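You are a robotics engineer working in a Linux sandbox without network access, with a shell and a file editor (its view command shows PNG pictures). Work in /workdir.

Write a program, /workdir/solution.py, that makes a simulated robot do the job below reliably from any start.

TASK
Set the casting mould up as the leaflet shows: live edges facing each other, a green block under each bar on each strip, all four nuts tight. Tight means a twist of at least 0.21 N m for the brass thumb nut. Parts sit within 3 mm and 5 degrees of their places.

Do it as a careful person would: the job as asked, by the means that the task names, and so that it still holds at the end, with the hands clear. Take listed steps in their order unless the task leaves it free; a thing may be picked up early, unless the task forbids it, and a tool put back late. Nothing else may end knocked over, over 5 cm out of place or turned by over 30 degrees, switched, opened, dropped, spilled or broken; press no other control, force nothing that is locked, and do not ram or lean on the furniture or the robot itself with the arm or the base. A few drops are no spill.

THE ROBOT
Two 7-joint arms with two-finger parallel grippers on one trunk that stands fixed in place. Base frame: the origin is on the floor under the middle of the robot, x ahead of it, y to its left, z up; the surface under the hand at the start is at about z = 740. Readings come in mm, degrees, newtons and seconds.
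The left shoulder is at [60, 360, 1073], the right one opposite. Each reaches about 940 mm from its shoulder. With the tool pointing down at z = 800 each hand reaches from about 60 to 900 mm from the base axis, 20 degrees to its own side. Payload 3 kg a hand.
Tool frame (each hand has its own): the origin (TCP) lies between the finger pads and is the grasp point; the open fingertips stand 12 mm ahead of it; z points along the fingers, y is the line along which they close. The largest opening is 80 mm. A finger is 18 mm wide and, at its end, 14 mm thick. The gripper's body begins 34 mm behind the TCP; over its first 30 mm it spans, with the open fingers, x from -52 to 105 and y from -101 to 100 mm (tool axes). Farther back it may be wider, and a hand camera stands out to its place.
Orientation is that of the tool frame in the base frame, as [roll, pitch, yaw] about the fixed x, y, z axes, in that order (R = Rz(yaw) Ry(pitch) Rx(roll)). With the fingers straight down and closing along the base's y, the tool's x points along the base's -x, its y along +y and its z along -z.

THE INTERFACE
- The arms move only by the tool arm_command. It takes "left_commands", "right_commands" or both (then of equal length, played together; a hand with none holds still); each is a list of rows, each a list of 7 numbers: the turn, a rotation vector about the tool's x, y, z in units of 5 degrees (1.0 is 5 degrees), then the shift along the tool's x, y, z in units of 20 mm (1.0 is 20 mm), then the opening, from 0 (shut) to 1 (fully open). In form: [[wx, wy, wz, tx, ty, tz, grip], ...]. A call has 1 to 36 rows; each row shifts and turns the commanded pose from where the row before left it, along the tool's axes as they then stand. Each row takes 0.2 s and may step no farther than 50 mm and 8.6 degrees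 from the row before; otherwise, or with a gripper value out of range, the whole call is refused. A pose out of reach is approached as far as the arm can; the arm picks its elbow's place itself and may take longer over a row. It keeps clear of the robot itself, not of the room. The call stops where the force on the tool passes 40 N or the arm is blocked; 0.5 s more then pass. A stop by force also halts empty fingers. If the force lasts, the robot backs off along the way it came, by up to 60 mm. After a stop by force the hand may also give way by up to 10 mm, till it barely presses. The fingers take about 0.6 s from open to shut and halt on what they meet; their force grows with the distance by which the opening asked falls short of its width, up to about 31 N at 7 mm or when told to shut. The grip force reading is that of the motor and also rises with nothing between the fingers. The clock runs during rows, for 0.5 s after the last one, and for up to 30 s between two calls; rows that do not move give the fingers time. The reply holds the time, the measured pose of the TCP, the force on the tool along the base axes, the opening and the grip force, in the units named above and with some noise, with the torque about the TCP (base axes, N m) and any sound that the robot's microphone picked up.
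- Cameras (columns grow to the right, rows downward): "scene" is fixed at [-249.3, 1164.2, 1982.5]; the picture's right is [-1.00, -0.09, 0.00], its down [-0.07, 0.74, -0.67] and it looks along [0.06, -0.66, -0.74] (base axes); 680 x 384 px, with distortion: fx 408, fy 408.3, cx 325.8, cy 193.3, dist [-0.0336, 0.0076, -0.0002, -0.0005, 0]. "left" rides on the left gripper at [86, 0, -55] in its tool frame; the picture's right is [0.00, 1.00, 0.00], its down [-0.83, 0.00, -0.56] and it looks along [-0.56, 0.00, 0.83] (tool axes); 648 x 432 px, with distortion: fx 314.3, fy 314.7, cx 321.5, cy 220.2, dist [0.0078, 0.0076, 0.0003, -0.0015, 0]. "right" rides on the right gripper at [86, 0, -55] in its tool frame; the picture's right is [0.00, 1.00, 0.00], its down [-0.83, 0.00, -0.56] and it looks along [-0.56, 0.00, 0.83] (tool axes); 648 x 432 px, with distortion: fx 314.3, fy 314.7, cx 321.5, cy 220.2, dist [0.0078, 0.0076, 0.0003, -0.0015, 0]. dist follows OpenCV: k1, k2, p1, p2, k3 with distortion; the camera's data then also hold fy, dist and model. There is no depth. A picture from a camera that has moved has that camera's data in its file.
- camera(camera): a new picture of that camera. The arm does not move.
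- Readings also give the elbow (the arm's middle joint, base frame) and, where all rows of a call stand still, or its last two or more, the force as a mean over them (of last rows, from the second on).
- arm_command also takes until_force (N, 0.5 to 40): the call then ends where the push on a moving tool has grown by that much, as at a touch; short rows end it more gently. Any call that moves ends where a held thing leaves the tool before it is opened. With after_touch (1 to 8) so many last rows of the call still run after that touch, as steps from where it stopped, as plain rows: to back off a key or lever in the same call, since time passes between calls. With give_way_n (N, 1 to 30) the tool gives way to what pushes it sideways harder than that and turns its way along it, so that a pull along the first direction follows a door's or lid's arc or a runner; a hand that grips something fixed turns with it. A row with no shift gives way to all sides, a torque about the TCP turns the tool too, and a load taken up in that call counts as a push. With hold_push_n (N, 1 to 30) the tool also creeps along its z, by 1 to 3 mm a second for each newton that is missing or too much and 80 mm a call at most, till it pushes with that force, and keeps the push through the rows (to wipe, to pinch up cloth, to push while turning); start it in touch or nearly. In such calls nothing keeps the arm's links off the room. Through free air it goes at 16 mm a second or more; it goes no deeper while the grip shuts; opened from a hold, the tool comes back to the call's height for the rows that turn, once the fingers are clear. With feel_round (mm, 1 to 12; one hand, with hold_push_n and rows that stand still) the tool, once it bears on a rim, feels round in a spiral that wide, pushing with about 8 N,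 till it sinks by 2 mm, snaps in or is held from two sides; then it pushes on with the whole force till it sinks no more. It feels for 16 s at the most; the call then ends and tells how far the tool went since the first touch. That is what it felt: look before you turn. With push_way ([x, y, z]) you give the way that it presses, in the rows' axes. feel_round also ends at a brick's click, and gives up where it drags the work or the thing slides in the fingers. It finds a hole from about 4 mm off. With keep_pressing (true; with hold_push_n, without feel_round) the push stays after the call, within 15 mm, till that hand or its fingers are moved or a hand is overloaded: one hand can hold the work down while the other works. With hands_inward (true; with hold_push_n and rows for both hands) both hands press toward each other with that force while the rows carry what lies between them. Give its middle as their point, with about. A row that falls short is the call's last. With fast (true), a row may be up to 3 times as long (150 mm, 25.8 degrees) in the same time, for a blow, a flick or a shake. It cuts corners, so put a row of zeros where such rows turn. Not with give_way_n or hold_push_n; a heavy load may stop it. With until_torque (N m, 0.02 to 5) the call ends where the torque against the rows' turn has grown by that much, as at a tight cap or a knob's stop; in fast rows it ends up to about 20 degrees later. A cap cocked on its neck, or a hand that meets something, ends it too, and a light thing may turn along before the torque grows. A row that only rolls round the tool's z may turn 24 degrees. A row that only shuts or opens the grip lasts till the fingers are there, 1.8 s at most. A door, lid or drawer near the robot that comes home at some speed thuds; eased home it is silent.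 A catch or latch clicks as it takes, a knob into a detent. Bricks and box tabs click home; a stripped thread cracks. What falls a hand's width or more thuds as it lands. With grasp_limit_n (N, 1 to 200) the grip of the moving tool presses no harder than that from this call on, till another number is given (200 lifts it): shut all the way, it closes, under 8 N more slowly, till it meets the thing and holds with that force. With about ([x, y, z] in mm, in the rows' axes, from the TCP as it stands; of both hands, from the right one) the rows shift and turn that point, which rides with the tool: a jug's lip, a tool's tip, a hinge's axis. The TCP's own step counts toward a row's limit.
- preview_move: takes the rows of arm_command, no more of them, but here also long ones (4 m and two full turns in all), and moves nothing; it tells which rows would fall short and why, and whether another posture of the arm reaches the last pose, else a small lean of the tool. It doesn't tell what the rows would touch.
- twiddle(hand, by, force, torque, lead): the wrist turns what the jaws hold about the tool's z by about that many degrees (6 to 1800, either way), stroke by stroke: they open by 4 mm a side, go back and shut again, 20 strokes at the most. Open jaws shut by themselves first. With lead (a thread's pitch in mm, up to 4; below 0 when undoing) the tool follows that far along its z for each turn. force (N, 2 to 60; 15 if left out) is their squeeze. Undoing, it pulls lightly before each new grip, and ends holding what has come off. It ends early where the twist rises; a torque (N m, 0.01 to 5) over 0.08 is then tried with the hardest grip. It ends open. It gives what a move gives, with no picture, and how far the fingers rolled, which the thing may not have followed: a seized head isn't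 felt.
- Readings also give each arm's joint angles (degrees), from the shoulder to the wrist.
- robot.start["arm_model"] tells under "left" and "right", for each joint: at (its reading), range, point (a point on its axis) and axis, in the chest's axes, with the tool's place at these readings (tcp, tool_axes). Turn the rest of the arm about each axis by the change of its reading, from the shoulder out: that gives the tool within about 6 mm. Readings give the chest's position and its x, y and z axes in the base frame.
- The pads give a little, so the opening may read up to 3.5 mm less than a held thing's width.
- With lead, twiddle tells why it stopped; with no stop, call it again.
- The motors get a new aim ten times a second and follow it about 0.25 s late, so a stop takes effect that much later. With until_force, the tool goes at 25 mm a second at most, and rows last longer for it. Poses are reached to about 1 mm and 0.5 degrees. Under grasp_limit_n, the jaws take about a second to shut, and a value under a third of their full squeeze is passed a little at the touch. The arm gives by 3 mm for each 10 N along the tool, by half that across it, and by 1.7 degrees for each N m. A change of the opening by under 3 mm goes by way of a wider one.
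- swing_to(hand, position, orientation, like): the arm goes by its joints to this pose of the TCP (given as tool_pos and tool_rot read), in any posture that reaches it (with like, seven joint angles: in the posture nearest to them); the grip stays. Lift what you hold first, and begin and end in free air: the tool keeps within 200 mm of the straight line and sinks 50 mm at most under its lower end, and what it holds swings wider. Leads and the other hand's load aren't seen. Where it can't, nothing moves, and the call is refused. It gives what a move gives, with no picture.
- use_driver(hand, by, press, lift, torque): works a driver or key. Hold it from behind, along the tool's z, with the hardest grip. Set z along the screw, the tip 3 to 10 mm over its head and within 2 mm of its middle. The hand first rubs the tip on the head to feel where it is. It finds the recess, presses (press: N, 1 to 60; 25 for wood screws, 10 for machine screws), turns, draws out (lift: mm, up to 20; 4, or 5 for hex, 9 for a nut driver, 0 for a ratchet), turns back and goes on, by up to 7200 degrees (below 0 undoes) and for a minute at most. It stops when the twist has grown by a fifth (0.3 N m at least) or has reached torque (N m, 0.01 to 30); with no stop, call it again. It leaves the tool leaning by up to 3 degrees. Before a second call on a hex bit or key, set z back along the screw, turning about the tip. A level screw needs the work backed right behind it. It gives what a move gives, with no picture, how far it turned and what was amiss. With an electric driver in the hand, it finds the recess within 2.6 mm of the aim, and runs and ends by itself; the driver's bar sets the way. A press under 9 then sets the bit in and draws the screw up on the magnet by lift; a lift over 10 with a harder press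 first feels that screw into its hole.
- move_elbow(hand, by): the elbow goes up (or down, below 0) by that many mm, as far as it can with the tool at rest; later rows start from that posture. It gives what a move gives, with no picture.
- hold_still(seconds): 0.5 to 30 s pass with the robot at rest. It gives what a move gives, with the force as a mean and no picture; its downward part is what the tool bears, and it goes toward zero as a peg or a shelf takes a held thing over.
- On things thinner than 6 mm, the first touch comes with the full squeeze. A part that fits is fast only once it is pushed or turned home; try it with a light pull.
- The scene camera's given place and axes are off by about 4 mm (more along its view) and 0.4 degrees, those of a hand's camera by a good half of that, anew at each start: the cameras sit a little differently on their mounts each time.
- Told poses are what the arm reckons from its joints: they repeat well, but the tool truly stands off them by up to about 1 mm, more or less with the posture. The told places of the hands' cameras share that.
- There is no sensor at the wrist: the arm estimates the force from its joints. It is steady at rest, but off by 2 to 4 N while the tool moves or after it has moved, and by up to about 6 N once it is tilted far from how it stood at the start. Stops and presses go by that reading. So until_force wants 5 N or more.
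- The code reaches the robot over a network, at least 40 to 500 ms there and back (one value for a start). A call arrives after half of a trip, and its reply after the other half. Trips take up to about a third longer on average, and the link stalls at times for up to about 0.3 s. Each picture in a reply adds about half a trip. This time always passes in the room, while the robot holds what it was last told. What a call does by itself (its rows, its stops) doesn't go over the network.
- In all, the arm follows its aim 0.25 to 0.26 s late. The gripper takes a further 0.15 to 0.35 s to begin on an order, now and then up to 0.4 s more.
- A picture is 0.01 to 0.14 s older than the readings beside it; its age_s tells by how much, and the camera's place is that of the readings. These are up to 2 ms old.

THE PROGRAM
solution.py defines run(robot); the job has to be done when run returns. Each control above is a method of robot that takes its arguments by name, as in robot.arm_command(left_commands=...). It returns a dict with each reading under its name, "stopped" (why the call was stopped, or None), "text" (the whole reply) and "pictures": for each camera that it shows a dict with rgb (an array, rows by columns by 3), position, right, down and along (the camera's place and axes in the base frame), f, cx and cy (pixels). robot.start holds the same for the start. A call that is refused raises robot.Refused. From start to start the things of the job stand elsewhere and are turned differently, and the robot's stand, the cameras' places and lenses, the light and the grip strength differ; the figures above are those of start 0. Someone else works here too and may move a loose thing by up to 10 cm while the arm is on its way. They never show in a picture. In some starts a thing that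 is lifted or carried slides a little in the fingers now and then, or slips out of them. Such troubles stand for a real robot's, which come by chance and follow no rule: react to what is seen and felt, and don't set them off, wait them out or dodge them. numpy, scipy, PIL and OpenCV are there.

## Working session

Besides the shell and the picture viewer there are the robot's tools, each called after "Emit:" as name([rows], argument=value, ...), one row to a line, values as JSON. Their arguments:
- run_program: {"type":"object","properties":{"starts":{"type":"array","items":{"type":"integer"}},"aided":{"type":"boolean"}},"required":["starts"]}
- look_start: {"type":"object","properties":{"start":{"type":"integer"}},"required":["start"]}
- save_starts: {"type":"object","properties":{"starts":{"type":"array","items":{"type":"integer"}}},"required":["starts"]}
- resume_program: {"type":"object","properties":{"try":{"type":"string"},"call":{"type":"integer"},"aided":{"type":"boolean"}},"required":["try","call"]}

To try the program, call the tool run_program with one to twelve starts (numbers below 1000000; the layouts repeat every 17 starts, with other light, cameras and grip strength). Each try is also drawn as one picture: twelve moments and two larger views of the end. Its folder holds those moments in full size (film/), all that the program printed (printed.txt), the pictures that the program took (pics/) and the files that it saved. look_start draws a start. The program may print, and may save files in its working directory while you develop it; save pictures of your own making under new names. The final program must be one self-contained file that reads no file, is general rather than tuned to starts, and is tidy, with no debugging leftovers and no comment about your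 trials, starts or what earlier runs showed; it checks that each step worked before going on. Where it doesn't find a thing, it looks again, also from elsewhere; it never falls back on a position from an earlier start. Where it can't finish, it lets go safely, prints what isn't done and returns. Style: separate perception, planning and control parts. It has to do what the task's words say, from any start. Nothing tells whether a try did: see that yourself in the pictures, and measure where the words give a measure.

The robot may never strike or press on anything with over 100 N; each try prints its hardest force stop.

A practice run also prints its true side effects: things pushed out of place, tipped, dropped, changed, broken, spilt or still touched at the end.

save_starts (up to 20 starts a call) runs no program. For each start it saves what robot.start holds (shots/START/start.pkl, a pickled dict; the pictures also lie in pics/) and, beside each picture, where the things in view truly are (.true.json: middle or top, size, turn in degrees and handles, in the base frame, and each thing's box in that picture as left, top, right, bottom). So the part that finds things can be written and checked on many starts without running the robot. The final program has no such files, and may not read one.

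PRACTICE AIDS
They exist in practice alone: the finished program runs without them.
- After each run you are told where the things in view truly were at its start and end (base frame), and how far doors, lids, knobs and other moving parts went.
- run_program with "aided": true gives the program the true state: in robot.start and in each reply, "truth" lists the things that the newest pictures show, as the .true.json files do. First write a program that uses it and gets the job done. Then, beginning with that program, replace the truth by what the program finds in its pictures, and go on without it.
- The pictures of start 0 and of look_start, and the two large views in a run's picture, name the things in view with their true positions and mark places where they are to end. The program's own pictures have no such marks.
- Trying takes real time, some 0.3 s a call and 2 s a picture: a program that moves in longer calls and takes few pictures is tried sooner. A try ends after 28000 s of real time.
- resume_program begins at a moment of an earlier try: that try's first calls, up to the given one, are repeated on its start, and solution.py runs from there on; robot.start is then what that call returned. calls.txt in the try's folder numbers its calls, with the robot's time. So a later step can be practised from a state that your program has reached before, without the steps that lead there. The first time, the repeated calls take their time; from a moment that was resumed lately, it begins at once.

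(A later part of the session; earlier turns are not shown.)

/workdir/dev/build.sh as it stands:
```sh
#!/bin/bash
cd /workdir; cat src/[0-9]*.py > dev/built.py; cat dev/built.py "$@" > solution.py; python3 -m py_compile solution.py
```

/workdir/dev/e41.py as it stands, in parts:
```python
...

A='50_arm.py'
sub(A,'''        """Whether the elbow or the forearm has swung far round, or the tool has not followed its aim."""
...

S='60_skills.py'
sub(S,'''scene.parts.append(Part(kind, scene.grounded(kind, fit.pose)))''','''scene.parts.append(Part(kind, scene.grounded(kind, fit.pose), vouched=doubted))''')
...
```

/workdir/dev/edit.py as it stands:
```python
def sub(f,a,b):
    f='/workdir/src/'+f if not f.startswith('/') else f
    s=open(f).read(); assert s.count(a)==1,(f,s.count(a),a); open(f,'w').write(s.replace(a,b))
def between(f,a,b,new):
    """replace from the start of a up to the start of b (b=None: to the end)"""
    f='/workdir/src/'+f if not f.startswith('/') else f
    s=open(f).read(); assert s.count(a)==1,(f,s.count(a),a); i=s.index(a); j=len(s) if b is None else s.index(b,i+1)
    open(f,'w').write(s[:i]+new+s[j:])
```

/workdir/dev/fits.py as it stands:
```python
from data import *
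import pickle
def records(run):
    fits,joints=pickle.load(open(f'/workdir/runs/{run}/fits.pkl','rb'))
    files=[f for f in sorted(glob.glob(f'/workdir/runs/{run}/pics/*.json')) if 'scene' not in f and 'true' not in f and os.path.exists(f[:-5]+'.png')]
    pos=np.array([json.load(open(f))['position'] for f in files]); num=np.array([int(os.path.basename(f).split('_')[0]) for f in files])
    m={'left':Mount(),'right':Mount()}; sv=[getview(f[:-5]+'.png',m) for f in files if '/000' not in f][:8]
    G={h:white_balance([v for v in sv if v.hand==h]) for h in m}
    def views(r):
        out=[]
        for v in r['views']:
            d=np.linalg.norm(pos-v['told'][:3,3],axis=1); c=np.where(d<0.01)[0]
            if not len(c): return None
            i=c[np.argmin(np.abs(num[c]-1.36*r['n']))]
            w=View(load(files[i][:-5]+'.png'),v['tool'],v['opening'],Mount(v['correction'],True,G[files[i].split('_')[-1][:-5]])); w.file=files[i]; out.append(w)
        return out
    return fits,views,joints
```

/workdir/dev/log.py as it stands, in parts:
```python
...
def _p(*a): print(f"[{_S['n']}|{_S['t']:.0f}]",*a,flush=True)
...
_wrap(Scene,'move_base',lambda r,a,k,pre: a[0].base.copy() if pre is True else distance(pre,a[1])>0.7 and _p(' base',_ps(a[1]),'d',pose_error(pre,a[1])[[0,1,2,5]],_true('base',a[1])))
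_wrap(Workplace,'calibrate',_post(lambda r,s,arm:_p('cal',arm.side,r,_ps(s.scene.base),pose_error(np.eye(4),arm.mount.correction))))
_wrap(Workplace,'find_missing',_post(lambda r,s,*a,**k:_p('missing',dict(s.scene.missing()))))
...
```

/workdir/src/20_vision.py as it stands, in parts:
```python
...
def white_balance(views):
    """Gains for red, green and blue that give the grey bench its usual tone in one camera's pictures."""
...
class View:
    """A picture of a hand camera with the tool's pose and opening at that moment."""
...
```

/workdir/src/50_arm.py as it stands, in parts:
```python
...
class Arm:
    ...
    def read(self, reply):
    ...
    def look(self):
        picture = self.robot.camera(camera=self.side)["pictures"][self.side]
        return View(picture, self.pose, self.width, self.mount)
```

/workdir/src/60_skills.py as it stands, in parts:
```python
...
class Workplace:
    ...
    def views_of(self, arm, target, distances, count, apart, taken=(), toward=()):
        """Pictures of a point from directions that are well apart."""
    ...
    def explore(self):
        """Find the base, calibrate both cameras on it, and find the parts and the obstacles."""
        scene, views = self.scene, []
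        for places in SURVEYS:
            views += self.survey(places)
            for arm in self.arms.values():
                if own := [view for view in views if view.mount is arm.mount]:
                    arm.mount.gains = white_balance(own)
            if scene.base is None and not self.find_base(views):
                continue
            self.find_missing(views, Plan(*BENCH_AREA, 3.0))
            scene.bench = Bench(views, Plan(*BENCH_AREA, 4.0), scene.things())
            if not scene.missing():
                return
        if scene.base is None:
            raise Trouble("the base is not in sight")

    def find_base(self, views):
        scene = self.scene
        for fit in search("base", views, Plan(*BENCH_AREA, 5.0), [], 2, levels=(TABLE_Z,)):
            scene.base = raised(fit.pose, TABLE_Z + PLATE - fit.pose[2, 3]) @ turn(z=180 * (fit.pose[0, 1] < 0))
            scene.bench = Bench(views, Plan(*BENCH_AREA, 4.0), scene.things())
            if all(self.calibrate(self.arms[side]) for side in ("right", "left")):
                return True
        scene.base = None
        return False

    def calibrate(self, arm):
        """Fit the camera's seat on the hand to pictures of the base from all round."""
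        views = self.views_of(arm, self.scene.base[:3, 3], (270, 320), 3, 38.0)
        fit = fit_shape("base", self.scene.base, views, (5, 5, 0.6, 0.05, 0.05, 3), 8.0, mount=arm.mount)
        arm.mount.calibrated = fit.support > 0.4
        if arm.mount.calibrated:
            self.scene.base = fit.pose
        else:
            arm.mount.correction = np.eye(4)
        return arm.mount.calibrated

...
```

```bash
cd /workdir/dev && python3 - <<'E'
from edit import *
sub('60_skills.py','''self.calibrate(self.arms[side]) for side''','''self.calibrate(self.arms[side], views) for side''')
sub('60_skills.py','''    def calibrate(self, arm):
        """Fit the camera's seat on the hand to pictures of the base from all round."""
        views = self.views_of(arm, self.scene.base[:3, 3], (270, 320), 3, 38.0)
''','''    def calibrate(self, arm, survey):
        """Fit the camera's seat on the hand to pictures of the base from all round, near and far."""
        views = self.views_of(arm, self.scene.base[:3, 3], (270, 320), 3, 38.0) + arm.own(survey)
''')
sub('60_skills.py','''                if own := [view for view in views if view.mount is arm.mount]:
                    arm.mount.gains = white_balance(own)
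''','''                if arm.own(views):
                    arm.mount.gains = white_balance(arm.own(views))
''')
sub('50_arm.py','''        return View(picture, self.pose, self.width, self.mount)''','''        return View(picture, self.pose, self.width, self.mount)

    def own(self, views):
        """Those of the views that this arm's camera took."""
        return [view for view in views if view.mount is self.mount]''')
s=open('log.py').read().replace("lambda r,s,arm:_p('cal'","lambda r,s,arm,v:_p('cal'"); open('log.py','w').write(s)
E
cd .. && dev/build.sh dev/log.py; cat src/40_planning.py | head -330
```

```text
# ======================================================================================
# Planning, 1: the mould as the leaflet shows it, and what is known of the scene
# ======================================================================================

@dataclass(eq=False)
class Slot:
    """A part's place on the base. The part may first touch something `entry` mm above that place,
    and up to `safe` mm above it the fingers can let go without its toppling."""
    kind: str
    pose: np.ndarray
    entry: float
    safe: float


@dataclass(eq=False)
class Part:
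    """A part is `vouched` for once a fresh search has found it just where a close look had failed to."""
    kind: str
    pose: np.ndarray
    slot: Slot = None
    run_down: bool = False
    tight: bool = False
    lost: bool = False
    vouched: bool = False


HALF_TURNS = (np.eye(4), turn(z=180))
STEPS = [
    [Slot(kind, half @ shift(0, 30.2, 12), 0.0, 7.0) for kind, half in zip(("yellow strip", "red strip"), HALF_TURNS)],
    [Slot("long wall", half @ shift(0, 56, 15), GROOVE_DEPTH, 7.5) for half in HALF_TURNS],
    [Slot("short wall", half @ shift(106, 0, 15) @ turn(z=90), 42.0, 20.0) for half in HALF_TURNS],
    [Slot("block", shift(x, math.copysign(33.6, y), 35), 0.0, 7.0) for x, y in STUDS],
    [Slot("bar", half @ shift(STUD_X, 0, 52) @ turn(z=90), 30.0, 7.5) for half in HALF_TURNS],
    [Slot("nut", shift(x, y, 65.5), 18.0, 4.5) for x, y in STUDS],
]
THREAD_START = 8.3
NEEDED = collections.Counter(slot.kind for step in STEPS for slot in step)


def sits_right(base, part, slot):
    """Whether a part is close enough to a slot, also for the parts that are to follow."""
    place = base @ slot.pose
    if part.kind in ROUND:
        return distance(place, part.pose) < 2.2 and is_level(part.pose, 12.0)
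    error = min((pose_error(place, pose) for pose in symmetries(part.kind, part.pose)), key=np.linalg.norm)
    error[2] = max(error[2], error[2] / 2.5)
    limits = (2.0, 1.5, 1.8, 4.0, 1.0, 1.0) if part.kind.endswith("strip") else (2.2, 2.2, 1.8, 4.5, 1.0, 2.0)
    return bool((np.abs(error) < np.multiply(limits, (1, 1, 1, 1, 250 / SHAPES[part.kind].size[0], 1))).all())


class Scene:
    """Where the base, the parts and the obstacles are believed to be.
    The mould is `shaken` from a mishap near it until it has been inspected."""

    def __init__(self):
        self.base = None
        self.base_lost = False
        self.shaken = False
        self.bench = None
        self.parts = []
        self.refused = []
        self.false_finds = []
        self.misfits = []

    def things(self, *without):
        base = [] if self.base is None else [("base", self.base)]
        return base + [(part.kind, part.pose) for part in self.parts if part not in without]

    def points(self, *without):
        clouds = [transform(pose, SHAPES[kind].skin) for kind, pose in self.things(*without)]
        return np.vstack(clouds + [self.bench.points if self.bench else np.zeros((0, 3))])

    def move_base(self, pose):
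        for part in self.parts:
            if part.slot:
                part.pose = pose @ inverse(self.base) @ part.pose
        self.base = pose

    def is_over_base(self, pose, margin=0.0):
        return bool((np.abs((inverse(self.base) @ pose)[:2, 3]) < SHAPES["base"].size[:2] / 2 + margin).all())

    def grounded(self, kind, pose):
        """The pose moved onto the table or a board where it is fitted just beside or below that level.
        A round part that lies flat takes the base's heading, along which the gaps of the mould run."""
        if abs(lying_roll(kind, pose)) == 180 and not kind.endswith("strip"):
            pose = pose @ turn(y=180)
        if kind in ROUND and is_level(pose):
            middle = shift(*pose[:3, 3])
            pose = middle @ turn(z=heading(self.base) - heading(pose)) @ inverse(middle) @ pose
        bottom, roll = lowest(kind, pose), turn(x=lying_roll(kind, pose))
        for level in () if self.is_over_base(pose) else (TABLE_Z, TABLE_Z + BOARD_HEIGHT):
            if abs(bottom - level) < 4.0 or bottom < level == TABLE_Z:
                if kind not in ROUND and tilt(pose @ roll) < 3.0 and abs(pose[2, 0]) * SHAPES[kind].size[0] < 3.0:
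                    pose = upright(pose @ roll) @ inverse(roll)
                return raised(pose, level - lowest(kind, pose))
        return pose

    def loose_parts(self):
        return [part for part in self.parts if not part.slot]

    def neighbour_of(self, parts):
        """The loose part that comes nearest to one of the parts, if it may keep the fingers from it."""
        def gap(other):
            return min((SHAPES[part.kind].solids[0].depth_outside(
                transform(inverse(part.pose) @ other.pose, SHAPES[other.kind].skin)).min()
                for part in parts if part is not other), default=math.inf)

        return min((other for other in self.loose_parts() if gap(other) < 30.0), key=gap, default=None)

    def claim_slots(self, steps):
        """Count in the parts that have come to be in a slot of these steps, or on a stud."""
        for part in self.loose_parts():
            slots = [slot for step in steps for slot in self.open_slots(step) if slot.kind == part.kind != "nut"]
            part.slot = next((slot for slot in slots if sits_right(self.base, part, slot)), None)
            if self.stud_of(part) in self.open_slots(STEPS[-1]):
                part.slot = self.stud_of(part)

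    def open_slots(self, step):
        return [slot for slot in step if not any(part.slot is slot for part in self.parts)]

    def unfinished(self, step):
        return self.open_slots(step) + [part.slot for part in self.loose_nuts() if part.slot in step]

    def loose_nuts(self):
        return [part for part in self.parts if part.kind == "nut" and part.slot and not part.tight]

    def height_of(self, nut):
        return nut.pose[2, 3] - (self.base @ nut.slot.pose)[2, 3]

    def stud_of(self, part):
        """The slot of the stud whose thread holds this part, if there is one."""
        for slot in STEPS[-1] if part.kind == "nut" else ():
            offset = part.pose[:3, 3] - (self.base @ slot.pose)[:3, 3]
            if np.linalg.norm(offset[:2]) < 9.0 and -6.0 < offset[2] < THREAD_START + 4:
                return slot
        return None

    def is_due(self, nut):
        """Whether a nut is to be turned now. Alone on its bar it stops short, or it would lever the bar up."""
        on_bar = [part for part in self.parts if part.run_down and part.slot.pose[0, 3] == nut.slot.pose[0, 3]]
        return not nut.tight and (not nut.run_down or len(on_bar) == 2)

    def is_covered(self, part):
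        """Whether a part of a later step is in place on this one's side, so that it must stay as it is."""
        rank = {slot: i for i, step in enumerate(STEPS) for slot in step}
        return any(other.slot and rank[other.slot] > rank[part.slot]
                   and other.slot.pose[:2, 3] @ part.slot.pose[:2, 3] > -1.0 for other in self.parts)

    def was_refused(self, side, pose):
        return any(side == tried_side and distance(tried, pose) < 12 and angle_between(tried, pose) < 10
                   for tried_side, tried in self.refused)

    def missing(self):
        return NEEDED - collections.Counter(part.kind for part in self.parts)


# ======================================================================================
# Planning, 2: reach, clearance and routes
# ======================================================================================

SHOULDERS = {"left": np.array([60.0, 360.0, 1073.0]), "right": np.array([60.0, -360.0, 1073.0])}
OTHER_SIDE = {"left": "right", "right": "left"}
MIDDLE_TWIST = {"left": -45.0, "right": 45.0}
UPPER_ARM, FOREARM = 326.6, 392.8
REACH, NEAREST = (234.0, 712.0), 206.0
MOST_SWIVEL = 50.0
CAMERA = shift(86, 0, -55) @ turn(y=-34.2) @ turn(z=90)


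def wrist_distance(side, pose):
    """How far the wrist joint is from the shoulder when the tool has this pose."""
    axis = pose[:3, 2]
    flange = pose[:3, 3] - 207.0 * axis - SHOULDERS[side]
    return float(np.linalg.norm(flange - 88.0 * unit(flange - (flange @ axis) * axis)))


def wrist_swivel(side, pose):
    """About how far the forearm must turn about its own axis to give the tool its sideways lean.
    This grows without bound as the tool comes in line with the forearm."""
    axis = pose[:3, 2]
    flange = pose[:3, 3] - 207.0 * axis - SHOULDERS[side]
    wrist = flange - 88.0 * unit(flange - (flange @ axis) * axis)
    outward, span = unit(wrist * (1, 1, 0)), np.linalg.norm(wrist)
    corner = math.acos(np.clip((FOREARM ** 2 + span ** 2 - UPPER_ARM ** 2) / (2 * FOREARM * span), -1, 1))
    bend = 78.0 + math.degrees(math.asin(wrist[2] / span) - corner - math.atan2(axis @ outward, -axis[2]))
    sideways = math.degrees(math.asin(abs(axis[0] * outward[1] - axis[1] * outward[0])))
    return 180.0 if bend < -22 else math.degrees(math.atan2(max(0.0, sideways - 3), max(1.0, bend + 8)))


def azimuth(side, point):
    return math.degrees(math.atan2(point[1] - SHOULDERS[side][1], point[0] - SHOULDERS[side][0]))


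def twist_and_lean(side, pose, near=0.0):
    """The wrist's twist from the middle of its range, and the tool's lean in the arm's plane."""
    relative = turn(z=-azimuth(side, pose[:3, 3])) @ pose @ DOWN
    level = upright(relative)
    twist = near + wrap(heading(level) - MIDDLE_TWIST[side] - near)
    return np.r_[twist, rotation_vector(relative @ inverse(level))[:2]]


def tool_pose(side, point, twist, lean_x=0.0, lean_y=0.0):
    return (shift(*point) @ turn(z=azimuth(side, point)) @ turn(lean_x, lean_y)
            @ turn(z=twist + MIDDLE_TWIST[side]) @ DOWN)


def within_reach(side, pose):
    """The pose, shifted toward or away from the shoulder as far as the arm needs."""
    outward = unit((pose[:3, 3] - SHOULDERS[side]) * (1, 1, 0))
    for _ in range(4):
        span = wrist_distance(side, pose)
        pose = shift(*(outward * (np.clip(span, *REACH) - span))) @ pose
    return pose


def posture_cost(side, pose, headroom=0.0):
    """How awkward a tool pose is for an arm, which must also be able to rise from it."""
    spans = [wrist_distance(side, raised(pose, height)) for height in (0.0, headroom)]
    lean = tilt(pose @ DOWN)
    across = azimuth(side, pose[:3, 3]) * (1 if side == "right" else -1)
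    if min(spans) < NEAREST or max(spans) > REACH[1] or lean > 56 or across > 73:
        return math.inf
    swivel = wrist_swivel(side, pose)
    twist = abs(twist_and_lean(side, pose)[0]) + 0.7 * swivel
    if swivel > MOST_SWIVEL or twist > 150:
        return math.inf
    return (0.3 * lean + 0.1 * swivel + 0.01 * twist + 0.005 * spans[0] + 0.15 * max(0.0, twist - 95)
            + 0.1 * max(0.0, spans[0] - 670) + 1.0 * max(0.0, REACH[0] - min(spans)) + 0.8 * max(0.0, across - 64))


def reach_cost(scene, side, pose, headroom=0.0):
    return math.inf if scene.was_refused(side, pose) else posture_cost(side, pose, headroom)


def hand_boxes(opening, load=None):
    """The gripper as boxes in the tool frame, with the box around a held (kind, pose)."""
    boxes = [finger_boxes(opening), HAND_BOXES]
    if load:
        corners = transform(load[1], np.vstack([solid.corners for solid in SHAPES[load[0]].solids]))
        low, high = corners.min(axis=0), corners.max(axis=0)
        boxes.append(np.r_[(low + high) / 2, (high - low) / 2][None])
    return np.vstack(boxes)


def clearance(points, boxes, pose, stretch=1.0):
    """The least gap between the boxes and the points or the table; gaps along z count `stretch` times."""
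    corners = transform(pose, box_corners(boxes).reshape(-1, 3))
    low, high = corners.min(axis=0), corners.max(axis=0)
    for axis in (1, 0, 2):
        points = points[np.abs(points[:, axis] - (low + high)[axis] / 2) < (high - low)[axis] / 2 + 20]
    near = transform(inverse(pose), points)
    x, y, z = (np.abs(near[:, axis] - boxes[:, axis, None]) - boxes[:, 3 + axis, None] for axis in range(3))
    return min(np.maximum(np.maximum(x, y), stretch * z).min(initial=20.0), stretch * (low[2] - TABLE_Z))


def route(points, side, start, twist, goal, boxes):
    """Poses that lead straight up, across at the lowest height that is clear, and straight down."""
    first, last = twist_and_lean(side, start, twist), twist_and_lean(side, goal)
    swing = azimuth(side, goal[:3, 3]) - azimuth(side, start[:3, 3])
    count = 1 + int(max(distance(start, goal) / 44, math.hypot(last[0] - first[0] + swing, *(last - first)[1:]) / 7.8))
    steady = max(MOST_SWIVEL, wrist_swivel(side, start)) + 10
    for height in (0, 820, 845, 870, 900, 940, 990, 1050, 1110):
        a, b = (raised(pose, max(0.0, height - pose[2, 3]))[:3, 3] for pose in (start, goal))
        across = [within_reach(side, tool_pose(side, a + (b - a) * share, *(first + (last - first) * share)))
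                  for share in np.linspace(0, 1, count + 1)]
        if all(clearance(points, boxes, pose) > 12 and wrist_swivel(side, pose) < steady for pose in across):
            rise, sink = ([within_reach(side, raised(pose, z)) for z in np.arange(40, top[2] - pose[2, 3] - 10, 40)]
                          for pose, top in ((start, a), (goal, b)))
            path = [start] + rise + across + sink[::-1] + [goal]
            return [pose for before, pose in zip(path, path[1:])
                    if pose is goal or distance(before, pose) + angle_between(before, pose) > 0.2]
    return None


def viewpoints(scene, side, target, distances):
    """The tool poses from which a hand's camera has the target in the middle, as (cost, pose)."""
    points, boxes, found = scene.points(), hand_boxes(FULL_OPENING), []
    for (rank, span), yaw, lean in itertools.product(enumerate(distances), range(0, 360, 30), (8, -14, 28)):
        pose = turn(z=yaw) @ turn(y=lean) @ DOWN
        pose = shift(*(target - transform(pose @ CAMERA, (0, 0, span)))) @ pose
        cost = reach_cost(scene, side, pose)
        if cost < math.inf and clearance(points, boxes, pose) > 15:
            hidden = hidden_by(scene.things(), (target + 14 * UP)[None], (pose @ CAMERA)[:3, 3], 0.0)[0]
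            found.append((cost + 4 * rank + 15 * hidden, pose))
    return found


def next_viewpoint(candidates, target, taken, near, apart):
    """The handiest viewpoint, close to the `near` poses, that is `apart` degrees from those taken."""
    def sight(pose):
        return unit((pose @ CAMERA)[:3, 3] - target)

    def cost(candidate):
        base_cost, pose = candidate
        gap = min((math.degrees(math.acos(min(1.0, sight(pose) @ sight(other)))) for other in taken), default=apart)
        return base_cost + 2 * max(0.0, apart - gap) + sum(0.04 * angle_between(pose, other) for other in near)

    return min(candidates, key=cost)[1] if candidates else None


# ======================================================================================
# Planning, 3: how to hold a part and where to take it
# ======================================================================================

# For each kind: the height of the pads' middle on the part, how far the TCP may stand off from it,
# and how far along the part it may be toward the camera's side; the better choices come first.
GRIPS = {
    "long wall": (16.0, (7.0,), (24, 0, -24, 48, -48, 72, -72)),
    "short wall": (16.0, (7.0,), (0, 15, -15, 30, -30)),
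    "red strip": (0.0, (5.0, 10.5, 14.0), (22, 34, 8, -8, -24, 50, -40)),
    "yellow strip": (0.0, (5.0, 10.5, 14.0), (22, 34, 8, -8, -24, 50, -40)),
    "bar": (0.0, (7.7,), (10, 0, -15, 30, -30)),
    "block": (0.0, (10.0, 5.0, 14.0), (0,)),
    "nut": (2.5, (6.0, 10.5), (0,)),
}
NUT_WIDTH = 27.5
RELEASE_PLAY = 8.0
MEETING_HEIGHT = 940.0


@dataclass(eq=False)
class Hold:
    """The tool's pose in the part's frame, and the part's width between the pads.
    `roll` tells from which side the fingers come, as `lying_roll` does."""
    pose: np.ndarray
    width: float
    cost: float = 0.0
    roll: int = 0
```

```bash
cd /workdir && sed -n 330,660p src/40_planning.py
```

```text
    @property
    def pitch(self):
        return tilt(self.pose @ DOWN)


STUD_HOLD = Hold(shift(z=STUD_TOP - 18) @ DOWN, 8.0)


@dataclass
class Goal:
    """A pose of a part at which it is taken or left: in a slot, in the other hand's `relay` hold, or neither."""
    pose: np.ndarray
    cost: float = 0.0
    slot: Slot = None
    opening: float = 0.0
    relay: Hold = None


@dataclass
class Transfer:
    part: Part
    side: str
    hold: Hold
    source: Goal
    goal: Goal

    @property
    def cost(self):
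        return self.hold.cost + self.source.cost + self.goal.cost

    @property
    def grasp(self):
        return self.source.pose @ self.hold.pose


def section(kind, x):
    """Two opposite corners of a part's cross-section where fingers at x would touch it."""
    half = SHAPES[kind].size / 2
    if kind.endswith("strip"):
        return np.array([(x, np.interp(np.linspace(x - 9, x + 9, 7), *SHAPES[kind].live_edge.T).min(), -half[2]), (x, *half[1:])])
    return np.array([(x, *-half[1:]), (x, *half[1:])])


def hold_at(kind, roll, way, offset, pitch, standoff, lean=0.0):
    """A hold that is `offset` mm from the part's middle toward the camera's side, which `way` gives."""
    corners = transform(turn(x=-roll), section(kind, -way * offset))
    low, high = corners.min(axis=0), corners.max(axis=0)
    level = max(high[2] - 9, low[2] + 8) if roll else GRIPS[kind][0]
    pose = (turn(x=roll) @ shift(low[0], (low[1] + high[1]) / 2, level) @ turn(z=90 - 90 * way) @ turn(y=pitch)
            @ shift(z=standoff) @ turn(x=lean) @ DOWN)
    return Hold(pose, NUT_WIDTH if kind == "nut" else high[1] - low[1], 0.05 * abs(pitch) + abs(lean), roll)


@functools.cache
def holds(kind, roll=0):
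    """All the holds on a part, the best first."""
    _, standoffs, offsets = GRIPS[kind]
    pitches = range(-120, 121, 15) if kind in ROUND else (0, -12, 12, -24, 24, -36, 36)
    ways = (1,) if len(symmetries(kind, np.eye(4))) > 1 and not roll else (1, -1)
    if roll:
        end = int(SHAPES[kind].size[0] / 2 - 9)
        standoffs, offsets, pitches = (7.0, 9.5), sorted(np.linspace(-end, end, 9), key=abs), (0, -14, 14)
    found = []
    for (i, standoff), (j, offset), pitch, way, lean in itertools.product(
            enumerate(standoffs), enumerate(offsets), pitches, ways, (0, -5, 5) if roll else (0,)):
        found.append(hold_at(kind, roll, way, offset, pitch, standoff, lean))
        found[-1].cost += 2.0 * i + 1.5 * j
    return sorted(found, key=lambda hold: hold.cost)


@functools.cache
def end_holds(kind, roll):
    """Holds near an end of a long part, with the hand leaning outward, that leave room for the other hand."""
    offsets = (40,) if kind == "short wall" else (50, 75)
    return [hold_at(kind, roll, way, offset, -10, 7.0 if roll else GRIPS[kind][1][0]) for offset in offsets for way in (1, -1)]


@functools.cache
def tip_holds(kind):
    """Holds far out on a long part, the last resort where something stands along its side."""
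    ways = (1,) if len(symmetries(kind, np.eye(4))) > 1 else (1, -1)
    found = []
    for inset, end, way, pitch in itertools.product((28, 15, 5), (1, -1), ways, (0, -14, 14)):
        found.append(hold_at(kind, 0, way, end * (SHAPES[kind].size[0] / 2 - inset), pitch, GRIPS[kind][1][0]))
        found[-1].cost += 50.0 - inset
    return found


def symmetries(kind, pose):
    """The poses in which a part looks the same and the fingers can close level on it."""
    if kind not in ROUND:
        return [pose @ half for half in HALF_TURNS[:2 if kind in ("bar", "short wall") else 1]]
    if kind == "block" and pose[2, 2] < 0:
        pose = pose @ turn(y=180)
    if is_level(pose):
        level = upright(pose) @ turn(y=180 * (pose[2, 2] < 0))
        return [level @ turn(z=angle) for angle in np.arange(0, 360, 22.5)]
    pose = pose @ turn(z=math.degrees(math.atan2(pose[2, 1], pose[2, 0])))
    return [pose @ half @ over for half in HALF_TURNS for over in (np.eye(4), turn(y=180))[:2 if kind == "block" else 1]]


def best_goal(scene, points, side, hold, goals, plays, limit=math.inf):
    """The goal at which the hand has most ease and room, with the fingers open by one of the plays."""
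    best = None
    for cost, goal in sorted(((g.cost + reach_cost(scene, side, g.pose @ hold.pose, 35.0), g) for g in goals),
                             key=lambda option: option[0]):
        if cost >= limit:
            break
        tool = goal.pose @ hold.pose
        on_ribs = scene.bench.is_ribbed(tool[:2, 3]) and tool[2, 3] - 12 < TABLE_Z + BOARD_HEIGHT + RIB_HEIGHT
        for rank, play in enumerate(plays):
            gap = clearance(points, hand_boxes(hold.width + play), tool, stretch=3.0)
            total = cost + 1.5 * rank + 1.2 * max(0.0, 8 - gap) + 6 * on_ribs
            if gap > 1.5 and total < limit:
                best, limit = replace(goal, cost=total, opening=hold.width + play), total
    return best


def slot_goals(scene, kind, slots, hold):
    if kind == "nut" and hold.pitch > LEVEL_ENOUGH:
        return []
    return [Goal(pose, slot=slot) for slot in slots if slot.kind == kind
            for pose in symmetries(kind, scene.base @ slot.pose)]


def backed(tool, height):
    """The tool pose drawn up and out of a grasp, with neither finger moving toward the part."""
    return shift(*(height * unit(UP - tool[2, 1] * tool[:3, 1]))) @ tool


def seated_tool(kind, pose, hold):
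    """The tool pose that brings a held part to a pose. A nut is to turn about the tool's axis,
    so for it the tool stands plumb."""
    tool = pose @ hold.pose
    if kind == "nut":
        tool = upright(tool @ DOWN) @ DOWN
        collar = (0, 0, -SHAPES[kind].size[2] / 2)
        tool[:3, 3] += transform(pose, collar) - transform(tool @ inverse(hold.pose), collar)
    return tool


def source_goals(part):
    """The poses in which to take a part; a wall may also be tipped a little by the closing fingers."""
    if lying_roll(part.kind, part.pose):
        return [Goal(part.pose)]
    sources = [Goal(pose) for pose in symmetries(part.kind, part.pose)]
    if part.kind.endswith("wall"):
        top = shift(z=GRIPS[part.kind][0])
        sources += [Goal(source.pose @ top @ turn(x=tip) @ inverse(top), 8.0 + abs(tip))
                    for source in sources for tip in (-7, 7, -14, 14)]
    return sources


def plan_transfer(scene, part, choices, goals_for, sides):
    """The cheapest way to take a part, by one of the holds, to one of the goals that `goals_for(side, hold)` gives."""
    around, with_part = scene.points(part), scene.points()
    sources = source_goals(part)
    best, limit = None, math.inf
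    for hold, side in itertools.product(choices, sides):
        goals = goals_for(side, hold) if hold.cost < limit else []
        source = goals and best_goal(scene, with_part, side, hold, sources, (16.0, 10.0, 6.0), limit - hold.cost)
        goal = source and best_goal(scene, around, side, hold, goals, (RELEASE_PLAY,), limit - hold.cost - source.cost)
        if goal:
            best = Transfer(part, side, hold, source, goal)
            limit = best.cost
    return best


def plan_regrip(scene, nut):
    """The arm and the tool pose for taking hold of a nut that is on its stud, with the wrist wound back."""
    tools = [pose @ holds("nut")[0].pose for pose in symmetries("nut", nut.pose)]
    cost, side, tool = min(((reach_cost(scene, side, tool, 35.0) - 0.03 * twist_and_lean(side, tool)[0], side, tool)
                            for side in SHOULDERS for tool in tools), key=lambda option: option[0])
    return (side, tool) if cost < math.inf else None


def haul_target(scene):
    """Where the base must be pulled to for a plumb hand to reach all of its studs.
    None if it is near enough, or if a bar leaves no room to take hold of a stud."""
    def reached(pose, spare):
        return all(min(wrist_distance(side, pose @ slot.pose @ DOWN) for side in SHOULDERS) < REACH[1] - spare
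                   for slot in STEPS[-1])

    if reached(scene.base, 6.0) or any(part.kind == "bar" and part.slot for part in scene.parts):
        return None
    return next((pose for pose in (shift(-x) @ scene.base for x in range(0, 200, 5)) if reached(pose, 11.0)), None)


def in_the_way(scene, target):
    """The loose parts that the base would push on its way to the target."""
    plate = SHAPES["base"].solids[0]
    return [part for part in scene.loose_parts() if
            plate.depth_outside(transform(inverse(target) @ part.pose, SHAPES[part.kind].skin) * (1, 1, 0)).min() < 20.0]


def plan_haul(scene):
    """The arm and the tool pose for pulling the base by the one of its two near studs that lags behind."""
    stud = sorted((scene.base @ shift(x, y) for x, y in STUDS), key=lambda pose: pose[0, 3])[1]
    goals, points = [Goal(stud @ turn(z=angle)) for angle in range(0, 360, 30)], scene.points()
    options = [(best_goal(scene, points, side, STUD_HOLD, goals, (24.0,)), side) for side in SHOULDERS]
    goal, side = min(options, key=lambda option: option[0].cost if option[0] else math.inf)
    return goal and (side, goal.pose @ STUD_HOLD.pose)


def relay_approach(tool):
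    """The poses by which a hand comes to a part in the other hand: from its own side, then along its fingers."""
    back = tool @ shift(z=-55)
    return [shift(*(110 * unit(tool[:3, 0] * (1, 1, 0)))) @ back, back, tool]


@functools.cache
def meetings(kind, side, hold):
    """Poses in the air at which the other hand can take a fallen part over, a quarter turn nearer upright.
    The two hands stand in a V, each on its own side and with its camera outward."""
    way, roll = math.copysign(1, hold.pose[0, 0]), hold.roll - int(math.copysign(90, hold.roll))
    relay = next(relay for relay in end_holds(kind, roll) if relay.pose[0, 0] * way < 0)
    options = []
    for x, y, yaw, share in itertools.product(range(400, 611, 70), range(-220, 221, 110), (-36, -20, 20, 36), (0.5, 0.41, 0.59)):
        pose = (shift(x, y, MEETING_HEIGHT) @ turn(z=yaw + math.copysign(90, way * SHOULDERS[side][1]))
                @ turn(x=-(hold.roll + share * (roll - hold.roll))))
        giver, taker = (max(posture_cost(arm, tool) for tool in relay_approach(pose @ grip.pose)[::2])
                        for arm, grip in ((side, hold), (OTHER_SIDE[side], relay)))
        if giver + taker < math.inf:
            options.append((giver + taker, Goal(pose, taker, relay=relay)))
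    return [goal for _, goal in sorted(options, key=lambda option: option[0])]


def meeting_goals(scene, part, side, hold):
    """The handiest meetings that leave the other hand room, rather beside the mould than above it."""
    points, boxes = scene.points(part), hand_boxes(FULL_OPENING)

    def is_open(goal):
        return all(clearance(points, boxes, tool) > 15 and not scene.was_refused(OTHER_SIDE[side], tool)
                   for tool in relay_approach(goal.pose @ goal.relay.pose))

    return [replace(goal, cost=goal.cost + 0.04 * max(0.0, 200 - np.linalg.norm((goal.pose - scene.base)[:2, 3])))
            for goal in itertools.islice(filter(is_open, meetings(part.kind, side, hold)), 12)]


def plan_direct(scene, part, slots, sides=SHOULDERS):
    """A transfer straight to a slot or, for a fallen part, into the other hand."""
    roll = lying_roll(part.kind, part.pose)
    if roll:
        return plan_transfer(scene, part, end_holds(part.kind, roll), functools.partial(meeting_goals, scene, part), sides)
    return plan_transfer(scene, part, holds(part.kind), lambda side, hold: slot_goals(scene, part.kind, slots, hold), sides)


def free_spots(scene, part, roll=0):
    """Poses in which a part can rest on its own on the mat or a flat board, the roomiest first."""
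    bench, plan = scene.bench, scene.bench.plan
    length, width, height = np.abs(turn(x=roll)[:3, :3]) @ SHAPES[part.kind].size
    free = bench.room & ~plan.cover(scene.things(part), 0)
    remote = np.min([np.linalg.norm(plan.xy - shoulder[:2], axis=2) for shoulder in SHOULDERS.values()], axis=0) > 815
    if (target := haul_target(scene)) is not None:
        free &= ~plan.cover([("base", target)], 25)
    spine = np.linspace(-1, 1, 9) * (length - width) / 2
    spots = []
    for level, yaw in itertools.product((TABLE_Z, TABLE_Z + BOARD_HEIGHT), range(0, 1 if part.kind in ROUND else 360, 45)):
        room = plan.cell * cv2.distanceTransform((free & (bench.height == level)).astype(np.uint8), cv2.DIST_L2, 3)
        cells = np.round(np.outer(spine, turn(z=yaw)[:2, 0]) / plan.cell).astype(int)
        gaps = np.min([np.roll(room, (-y, -x), (0, 1)) for x, y in cells], axis=0) - width / 2
        merit = np.minimum(gaps, 40) - 0.05 * np.linalg.norm(plan.xy - scene.base[:2, 3], axis=2) + 100
        merit[(gaps < 6) | remote] = 0
        for _ in range(10 if part.kind in ROUND else 3):
            cell = np.unravel_index(merit.argmax(), merit.shape)
            if merit[cell] > 0:
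                spots.append((merit[cell], shift(*plan.xy[cell], level + height / 2) @ turn(z=yaw) @ turn(x=-roll)))
                merit[np.linalg.norm(plan.xy - plan.xy[cell], axis=2) < 50] = 0
    return [pose for _, pose in sorted(spots, key=lambda spot: -spot[0])]


def staging_goals(scene, part, slots, spots):
    """Where and how to let go of a part so that it comes to rest on a spot,
    ready for a direct transfer to one of the slots, if any are given."""
    goals, start, usable = [], part.pose, 0
    leans = (0, -14, 14, -27, 27) if part.kind in ROUND else (0,)
    if part.kind == "nut" and tilt(start) > 110:
        leans = (-90, 90, -100, 100)
    for spot in spots:
        part.pose = spot
        onward = usable < 5 and plan_direct(scene, part, slots)
        if onward or not slots:
            usable += 1
            for pose, lean in itertools.product([spot] if lying_roll(part.kind, spot) else symmetries(part.kind, spot), leans):
                pose = pose @ turn(y=lean)
                pose = raised(pose, lowest(part.kind, spot) - lowest(part.kind, pose))
                goals.append(Goal(pose, (onward.cost if slots else 0.3 * usable) + 0.5 * abs(abs(lean) - abs(leans[0]))))
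    part.pose = start
    return goals


def plan_staging(scene, part, slots, sides):
    roll = lying_roll(part.kind, part.pose)
    goals = staging_goals(scene, part, slots, free_spots(scene, part, roll))
    choices = holds(part.kind, roll) + ([] if roll or part.kind in ROUND else tip_holds(part.kind))
    return plan_transfer(scene, part, choices, lambda side, hold: goals, sides)


def plan_next(scene, parts, slots, sides=SHOULDERS):
    """The next transfer for one of the parts: a direct one, or else one to a free spot."""
    for planner in (plan_direct, plan_staging):
        options = [transfer for transfer in (planner(scene, part, slots, sides) for part in parts) if transfer]
        if options:
            return min(options, key=lambda transfer: transfer.cost)
    return None


def plan_onward(scene, side, part, hold, slots):
    """The next goal on the way to a slot for a part that is in the hand."""
    goals = meeting_goals(scene, part, side, hold) if hold.roll else slot_goals(scene, part.kind, slots, hold)
    return best_goal(scene, scene.points(part), side, hold, goals, (RELEASE_PLAY,)) or plan_put_down(scene, side, part, hold)


def plan_put_down(scene, side, part, hold):
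    """Where to leave a part that is in the hand: ready for its slot if that can be, else anywhere free."""
    points, spots = scene.points(part), free_spots(scene, part, hold.roll)

    def best_of(goals):
        return best_goal(scene, points, side, hold, goals, (RELEASE_PLAY,))

    if part.kind not in ROUND:
        spots = [spot for spot in spots if best_of([Goal(spot)])][:12]
    slots = [slot for step in STEPS for slot in scene.open_slots(step)]
    return best_of(staging_goals(scene, part, slots, spots)) or best_of([Goal(spot) for spot in spots])
```

```bash
cd /workdir/dev && cat t25.py t7.py && (time FROM=032 python3 t25.py) 2>&1 | tail -40
```

```text
# re-run all recorded close-look confirms; print score distribution and errors against the truth
from fits import *
import collections,multiprocessing as mp
def one(run):
    out=[]
    try: F,V,_=records(run)
    except Exception: return out
    for r in F:
        k=r['kind']
        if r['what']!='confirm' or not r['truth']: continue
        vs=V(r)
        if not vs: continue
        insp=any(q is not r and q['n']==r['n'] and q['what']=='confirm' for q in F)
        if insp!=bool(os.environ.get('INSP')): continue
        f=confirm(k,r['guess'],vs,r['others'])
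        c=[t for t in r['truth'] if KN.get(t['name'])==k]
        P=f.pose if f else r['guess']
        e=min((np.linalg.norm(P[:3,3]-t['centre']) for t in c),default=-1)
        s=f.score if f else -refit(k,r['guess'],vs,r['others'],3.0).score
        out.append((k,run,r['n'],s,e,r['score']))
    return out
runs=[r for r in sorted(os.listdir('../runs')) if os.path.exists(f'../runs/{r}/fits.pkl') and r[:3]>=os.environ.get('FROM','025')]
with mp.Pool(2) as p: R=sum(p.map(one,runs,1),[])
for k in NEEDED:
    a=[x for x in R if x[0]==k]; good=[x for x in a if x[3]>0 and x[4]<5]
    if not good: continue
    print(k,len(a),'good score pct',np.percentile([x[3] for x in good],(0,5,25,50)),'old',np.percentile([x[5] or 0 for x in good],(0,5,25,50)),'err',np.percentile([x[4] for x in good],(50,90)))
    bad=[x for x in a if not (x[3]>0 and x[4]<5) and not (x[3]>0.75 and x[4]>25)]
    print('     ',' '.join(f'{x[1][:3]}_{x[1][9:]}@{x[2]}:s{x[3]:.2f},e{x[4]:.0f}' for x in bad[:14]),len(bad))
from fits import *
import collections
np.set_printoptions(precision=1)
D=collections.defaultdict(list)
for run in sys.argv[1:]:
    F,V,_=records(run); prev=None
    for r in F:
        if r['what']!='held': continue
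        vs=V(r)
        if not vs: continue
        v=vs[0]; k=r['kind']
        g=v.tool@prev[1] if prev and r['n']==prev[0]+2 else r['guess']
        f=fit_held(k,g,v,r['others']); prev=(r['n'],inverse(v.tool)@f.pose)
        c=[t for t in r['truth'] or [] if KN.get(t['name'])==k]
        def err(P): return v.tool[:3,:3].T@(P[:3,3]-min(c,key=lambda t:np.linalg.norm(t['centre']-P[:3,3]))['centre']) if c else np.zeros(3)
        D[k].append((err(g),err(r['fit']),err(f.pose)))
        if np.abs(err(f.pose)).max()>1.7 or f.score<0.5: print(run,r['n'],k,f's{f.score:.2f} sup{f.support:.2f}','guess',err(g),'old',err(r['fit']),'new',err(f.pose),pose_error(g,f.pose)[3:])
for k,d in D.items():
    d=np.array(d); print(k,len(d),*[f'{n} mean {d[:,i].mean(0)} sd {d[:,i].std(0)}' for i,n in ((1,'old'),(2,'new'))])
yellow strip 15 good score pct [0.79 0.81 0.93 0.96] old [0.77 0.82 0.93 0.96] err [1.31 1.54]
       0
red strip 18 good score pct [0.62 0.7  0.9  0.95] old [0.7  0.73 0.92 0.96] err [0.95 1.61]
      032_35@56:s-0.31,e61 032_41@56:s-0.39,e8 032_47@54:s-0.41,e70 3
long wall 34 good score pct [0.7  0.74 0.76 0.8 ] old [0.   0.56 0.65 0.69] err [1.16 1.66]
      032_39@127:s-0.00,e168 1
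short wall 22 good score pct [0.84 0.86 0.92 0.95] old [0.56 0.62 0.79 0.92] err [1.31 2.07]
      032_36@312:s-0.03,e376 032_36@413:s-0.04,e388 2
block 45 good score pct [0.62 0.78 0.87 0.91] old [0.64 0.74 0.87 0.91] err [0.88 1.82]
       0
bar 24 good score pct [0.86 0.88 0.9  0.92] old [0.87 0.88 0.9  0.92] err [1.02 2.18]
      032_44@493:s-0.28,e70 032_50@308:s-0.28,e77 2
nut 66 good score pct [0.75 0.79 0.81 0.84] old [0.74 0.76 0.81 0.85] err [1.02 1.82]
       0

real	0m59.280s
user	1m53.198s
sys	0m1.617s
```

```bash
cd /workdir && for s in 34 37 50; do echo == $s; grep -E "roll |close w 2[5-9]" runs/032_start$s/printed.txt | awk '/roll/{printf "(%s z%s w%s Tz%s) ", $1,$7,$9,$NF; next} {print ""}' | grep -v '^$' | cut -c1-900; done
```

```text
== 34
([482|841] z833.8 w28.3 Tz-0.04) ([483|843] z833.2 w26.9 Tz0.17) ([484|844] z833.2 w28.0 Tz0.03) 
([500|867] z831.3 w28.0 Tz0.07) ([501|868] z831.1 w28.0 Tz-0.01) ([502|870] z831.1 w28.3 Tz0.06) ([503|871] z831.4 w26.6 Tz0.16) ([504|873] z831.4 w28.0 Tz0.19) ([505|874] z831.5 w26.9 Tz-0.22) ([506|876] z831.6 w28.3 Tz0.04) 
([548|986] z832.3 w28.3 Tz0.15) ([549|988] z833.1 w26.6 Tz0.23) ([550|989] z833.4 w28.3 Tz-0.09) 
([566|1012] z831.9 w28.0 Tz-0.14) ([567|1014] z831.8 w28.0 Tz-0.04) ([568|1016] z833.4 w28.0 Tz-0.14) ([569|1017] z833.1 w26.6 Tz0.17) ([570|1019] z833.0 w27.6 Tz0.22) ([571|1020] z833.7 w27.3 Tz-0.15) ([572|1022] z834.0 w28.3 Tz0.19) 
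== 37
([541|929] z833.9 w26.2 Tz-0.10) ([542|930] z833.9 w26.2 Tz0.28) 
([545|938] z833.0 w27.5 Tz0.35) ([546|940] z833.1 w26.9 Tz-0.10) ([547|941] z833.5 w28.2 Tz0.05) 
([563|967] z832.5 w27.8 Tz0.08) ([564|968] z832.4 w27.8 Tz0.20) ([565|970] z832.4 w27.8 Tz0.17) ([566|971] z832.3 w28.2 Tz0.23) ([567|973] z832.8 w26.6 Tz-0.08) ([568|974] z832.8 w26.2 Tz0.24) ([569|976] z832.7 w26.2 Tz0.29) ([570|977] z832.9 w28.2 Tz0.14) 
([573|984] z832.0 w26.6 Tz0.37) ([574|986] z832.2 w27.8 Tz-0.07) 
([636|1137] z832.6 w26.2 Tz0.05) 
([639|1145] z834.0 w26.2 Tz0.51) ([640|1147] z833.1 w28.2 Tz0.26) ([641|1148] z833.0 w27.5 Tz0.52) ([642|1150] z832.8 w26.9 Tz-0.02) ([643|1151] z832.7 w28.2 Tz0.25) 
([659|1172] z833.0 w27.8 Tz0.22) ([660|1174] z832.9 w27.8 Tz0.28) ([661|1175] z832.8 w28.2 Tz0.51) ([662|1177] z832.9 w26.6 Tz0.15) ([663|1178] z832.8 w26.2 Tz0.52) ([664|1180] z832.6 w27.2 Tz0.53) ([665|1181] z832.8 w27.5 Tz-0.05) 
([668|1188] z832.1 w28.2 Tz0.26) 
== 50
([464|854] z833.1 w28.0 Tz0.21) 
([467|862] z832.9 w26.5 Tz-0.03) ([468|863] z832.9 w28.2 Tz0.13) 
([484|889] z832.4 w28.0 Tz0.18) ([485|890] z832.4 w28.0 Tz0.19) ([486|892] z832.6 w28.5 Tz0.12) ([487|894] z832.7 w26.5 Tz0.28) ([488|895] z832.6 w26.5 Tz0.22) ([489|897] z832.9 w28.0 Tz-0.03) ([490|898] z832.9 w28.2 Tz0.14) 
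([493|906] z832.1 w26.5 Tz0.26) ([494|908] z831.9 w27.5 Tz0.18) 
([534|1018] z832.8 w27.5 Tz0.40) 
([537|1026] z832.1 w27.2 Tz-0.20) ([538|1028] z831.9 w28.5 Tz0.14) 
([556|1061] z833.0 w26.5 Tz-0.03) ([557|1062] z832.9 w26.5 Tz0.07) ([558|1064] z833.0 w26.5 Tz0.04) ([559|1065] z833.0 w26.5 Tz0.21) ([560|1067] z833.0 w28.2 Tz-0.15) 
([563|1075] z832.7 w27.5 Tz0.10) ([564|1076] z832.5 w27.2 Tz-0.15) ([565|1078] z832.3 w28.5 Tz0.13) 
```

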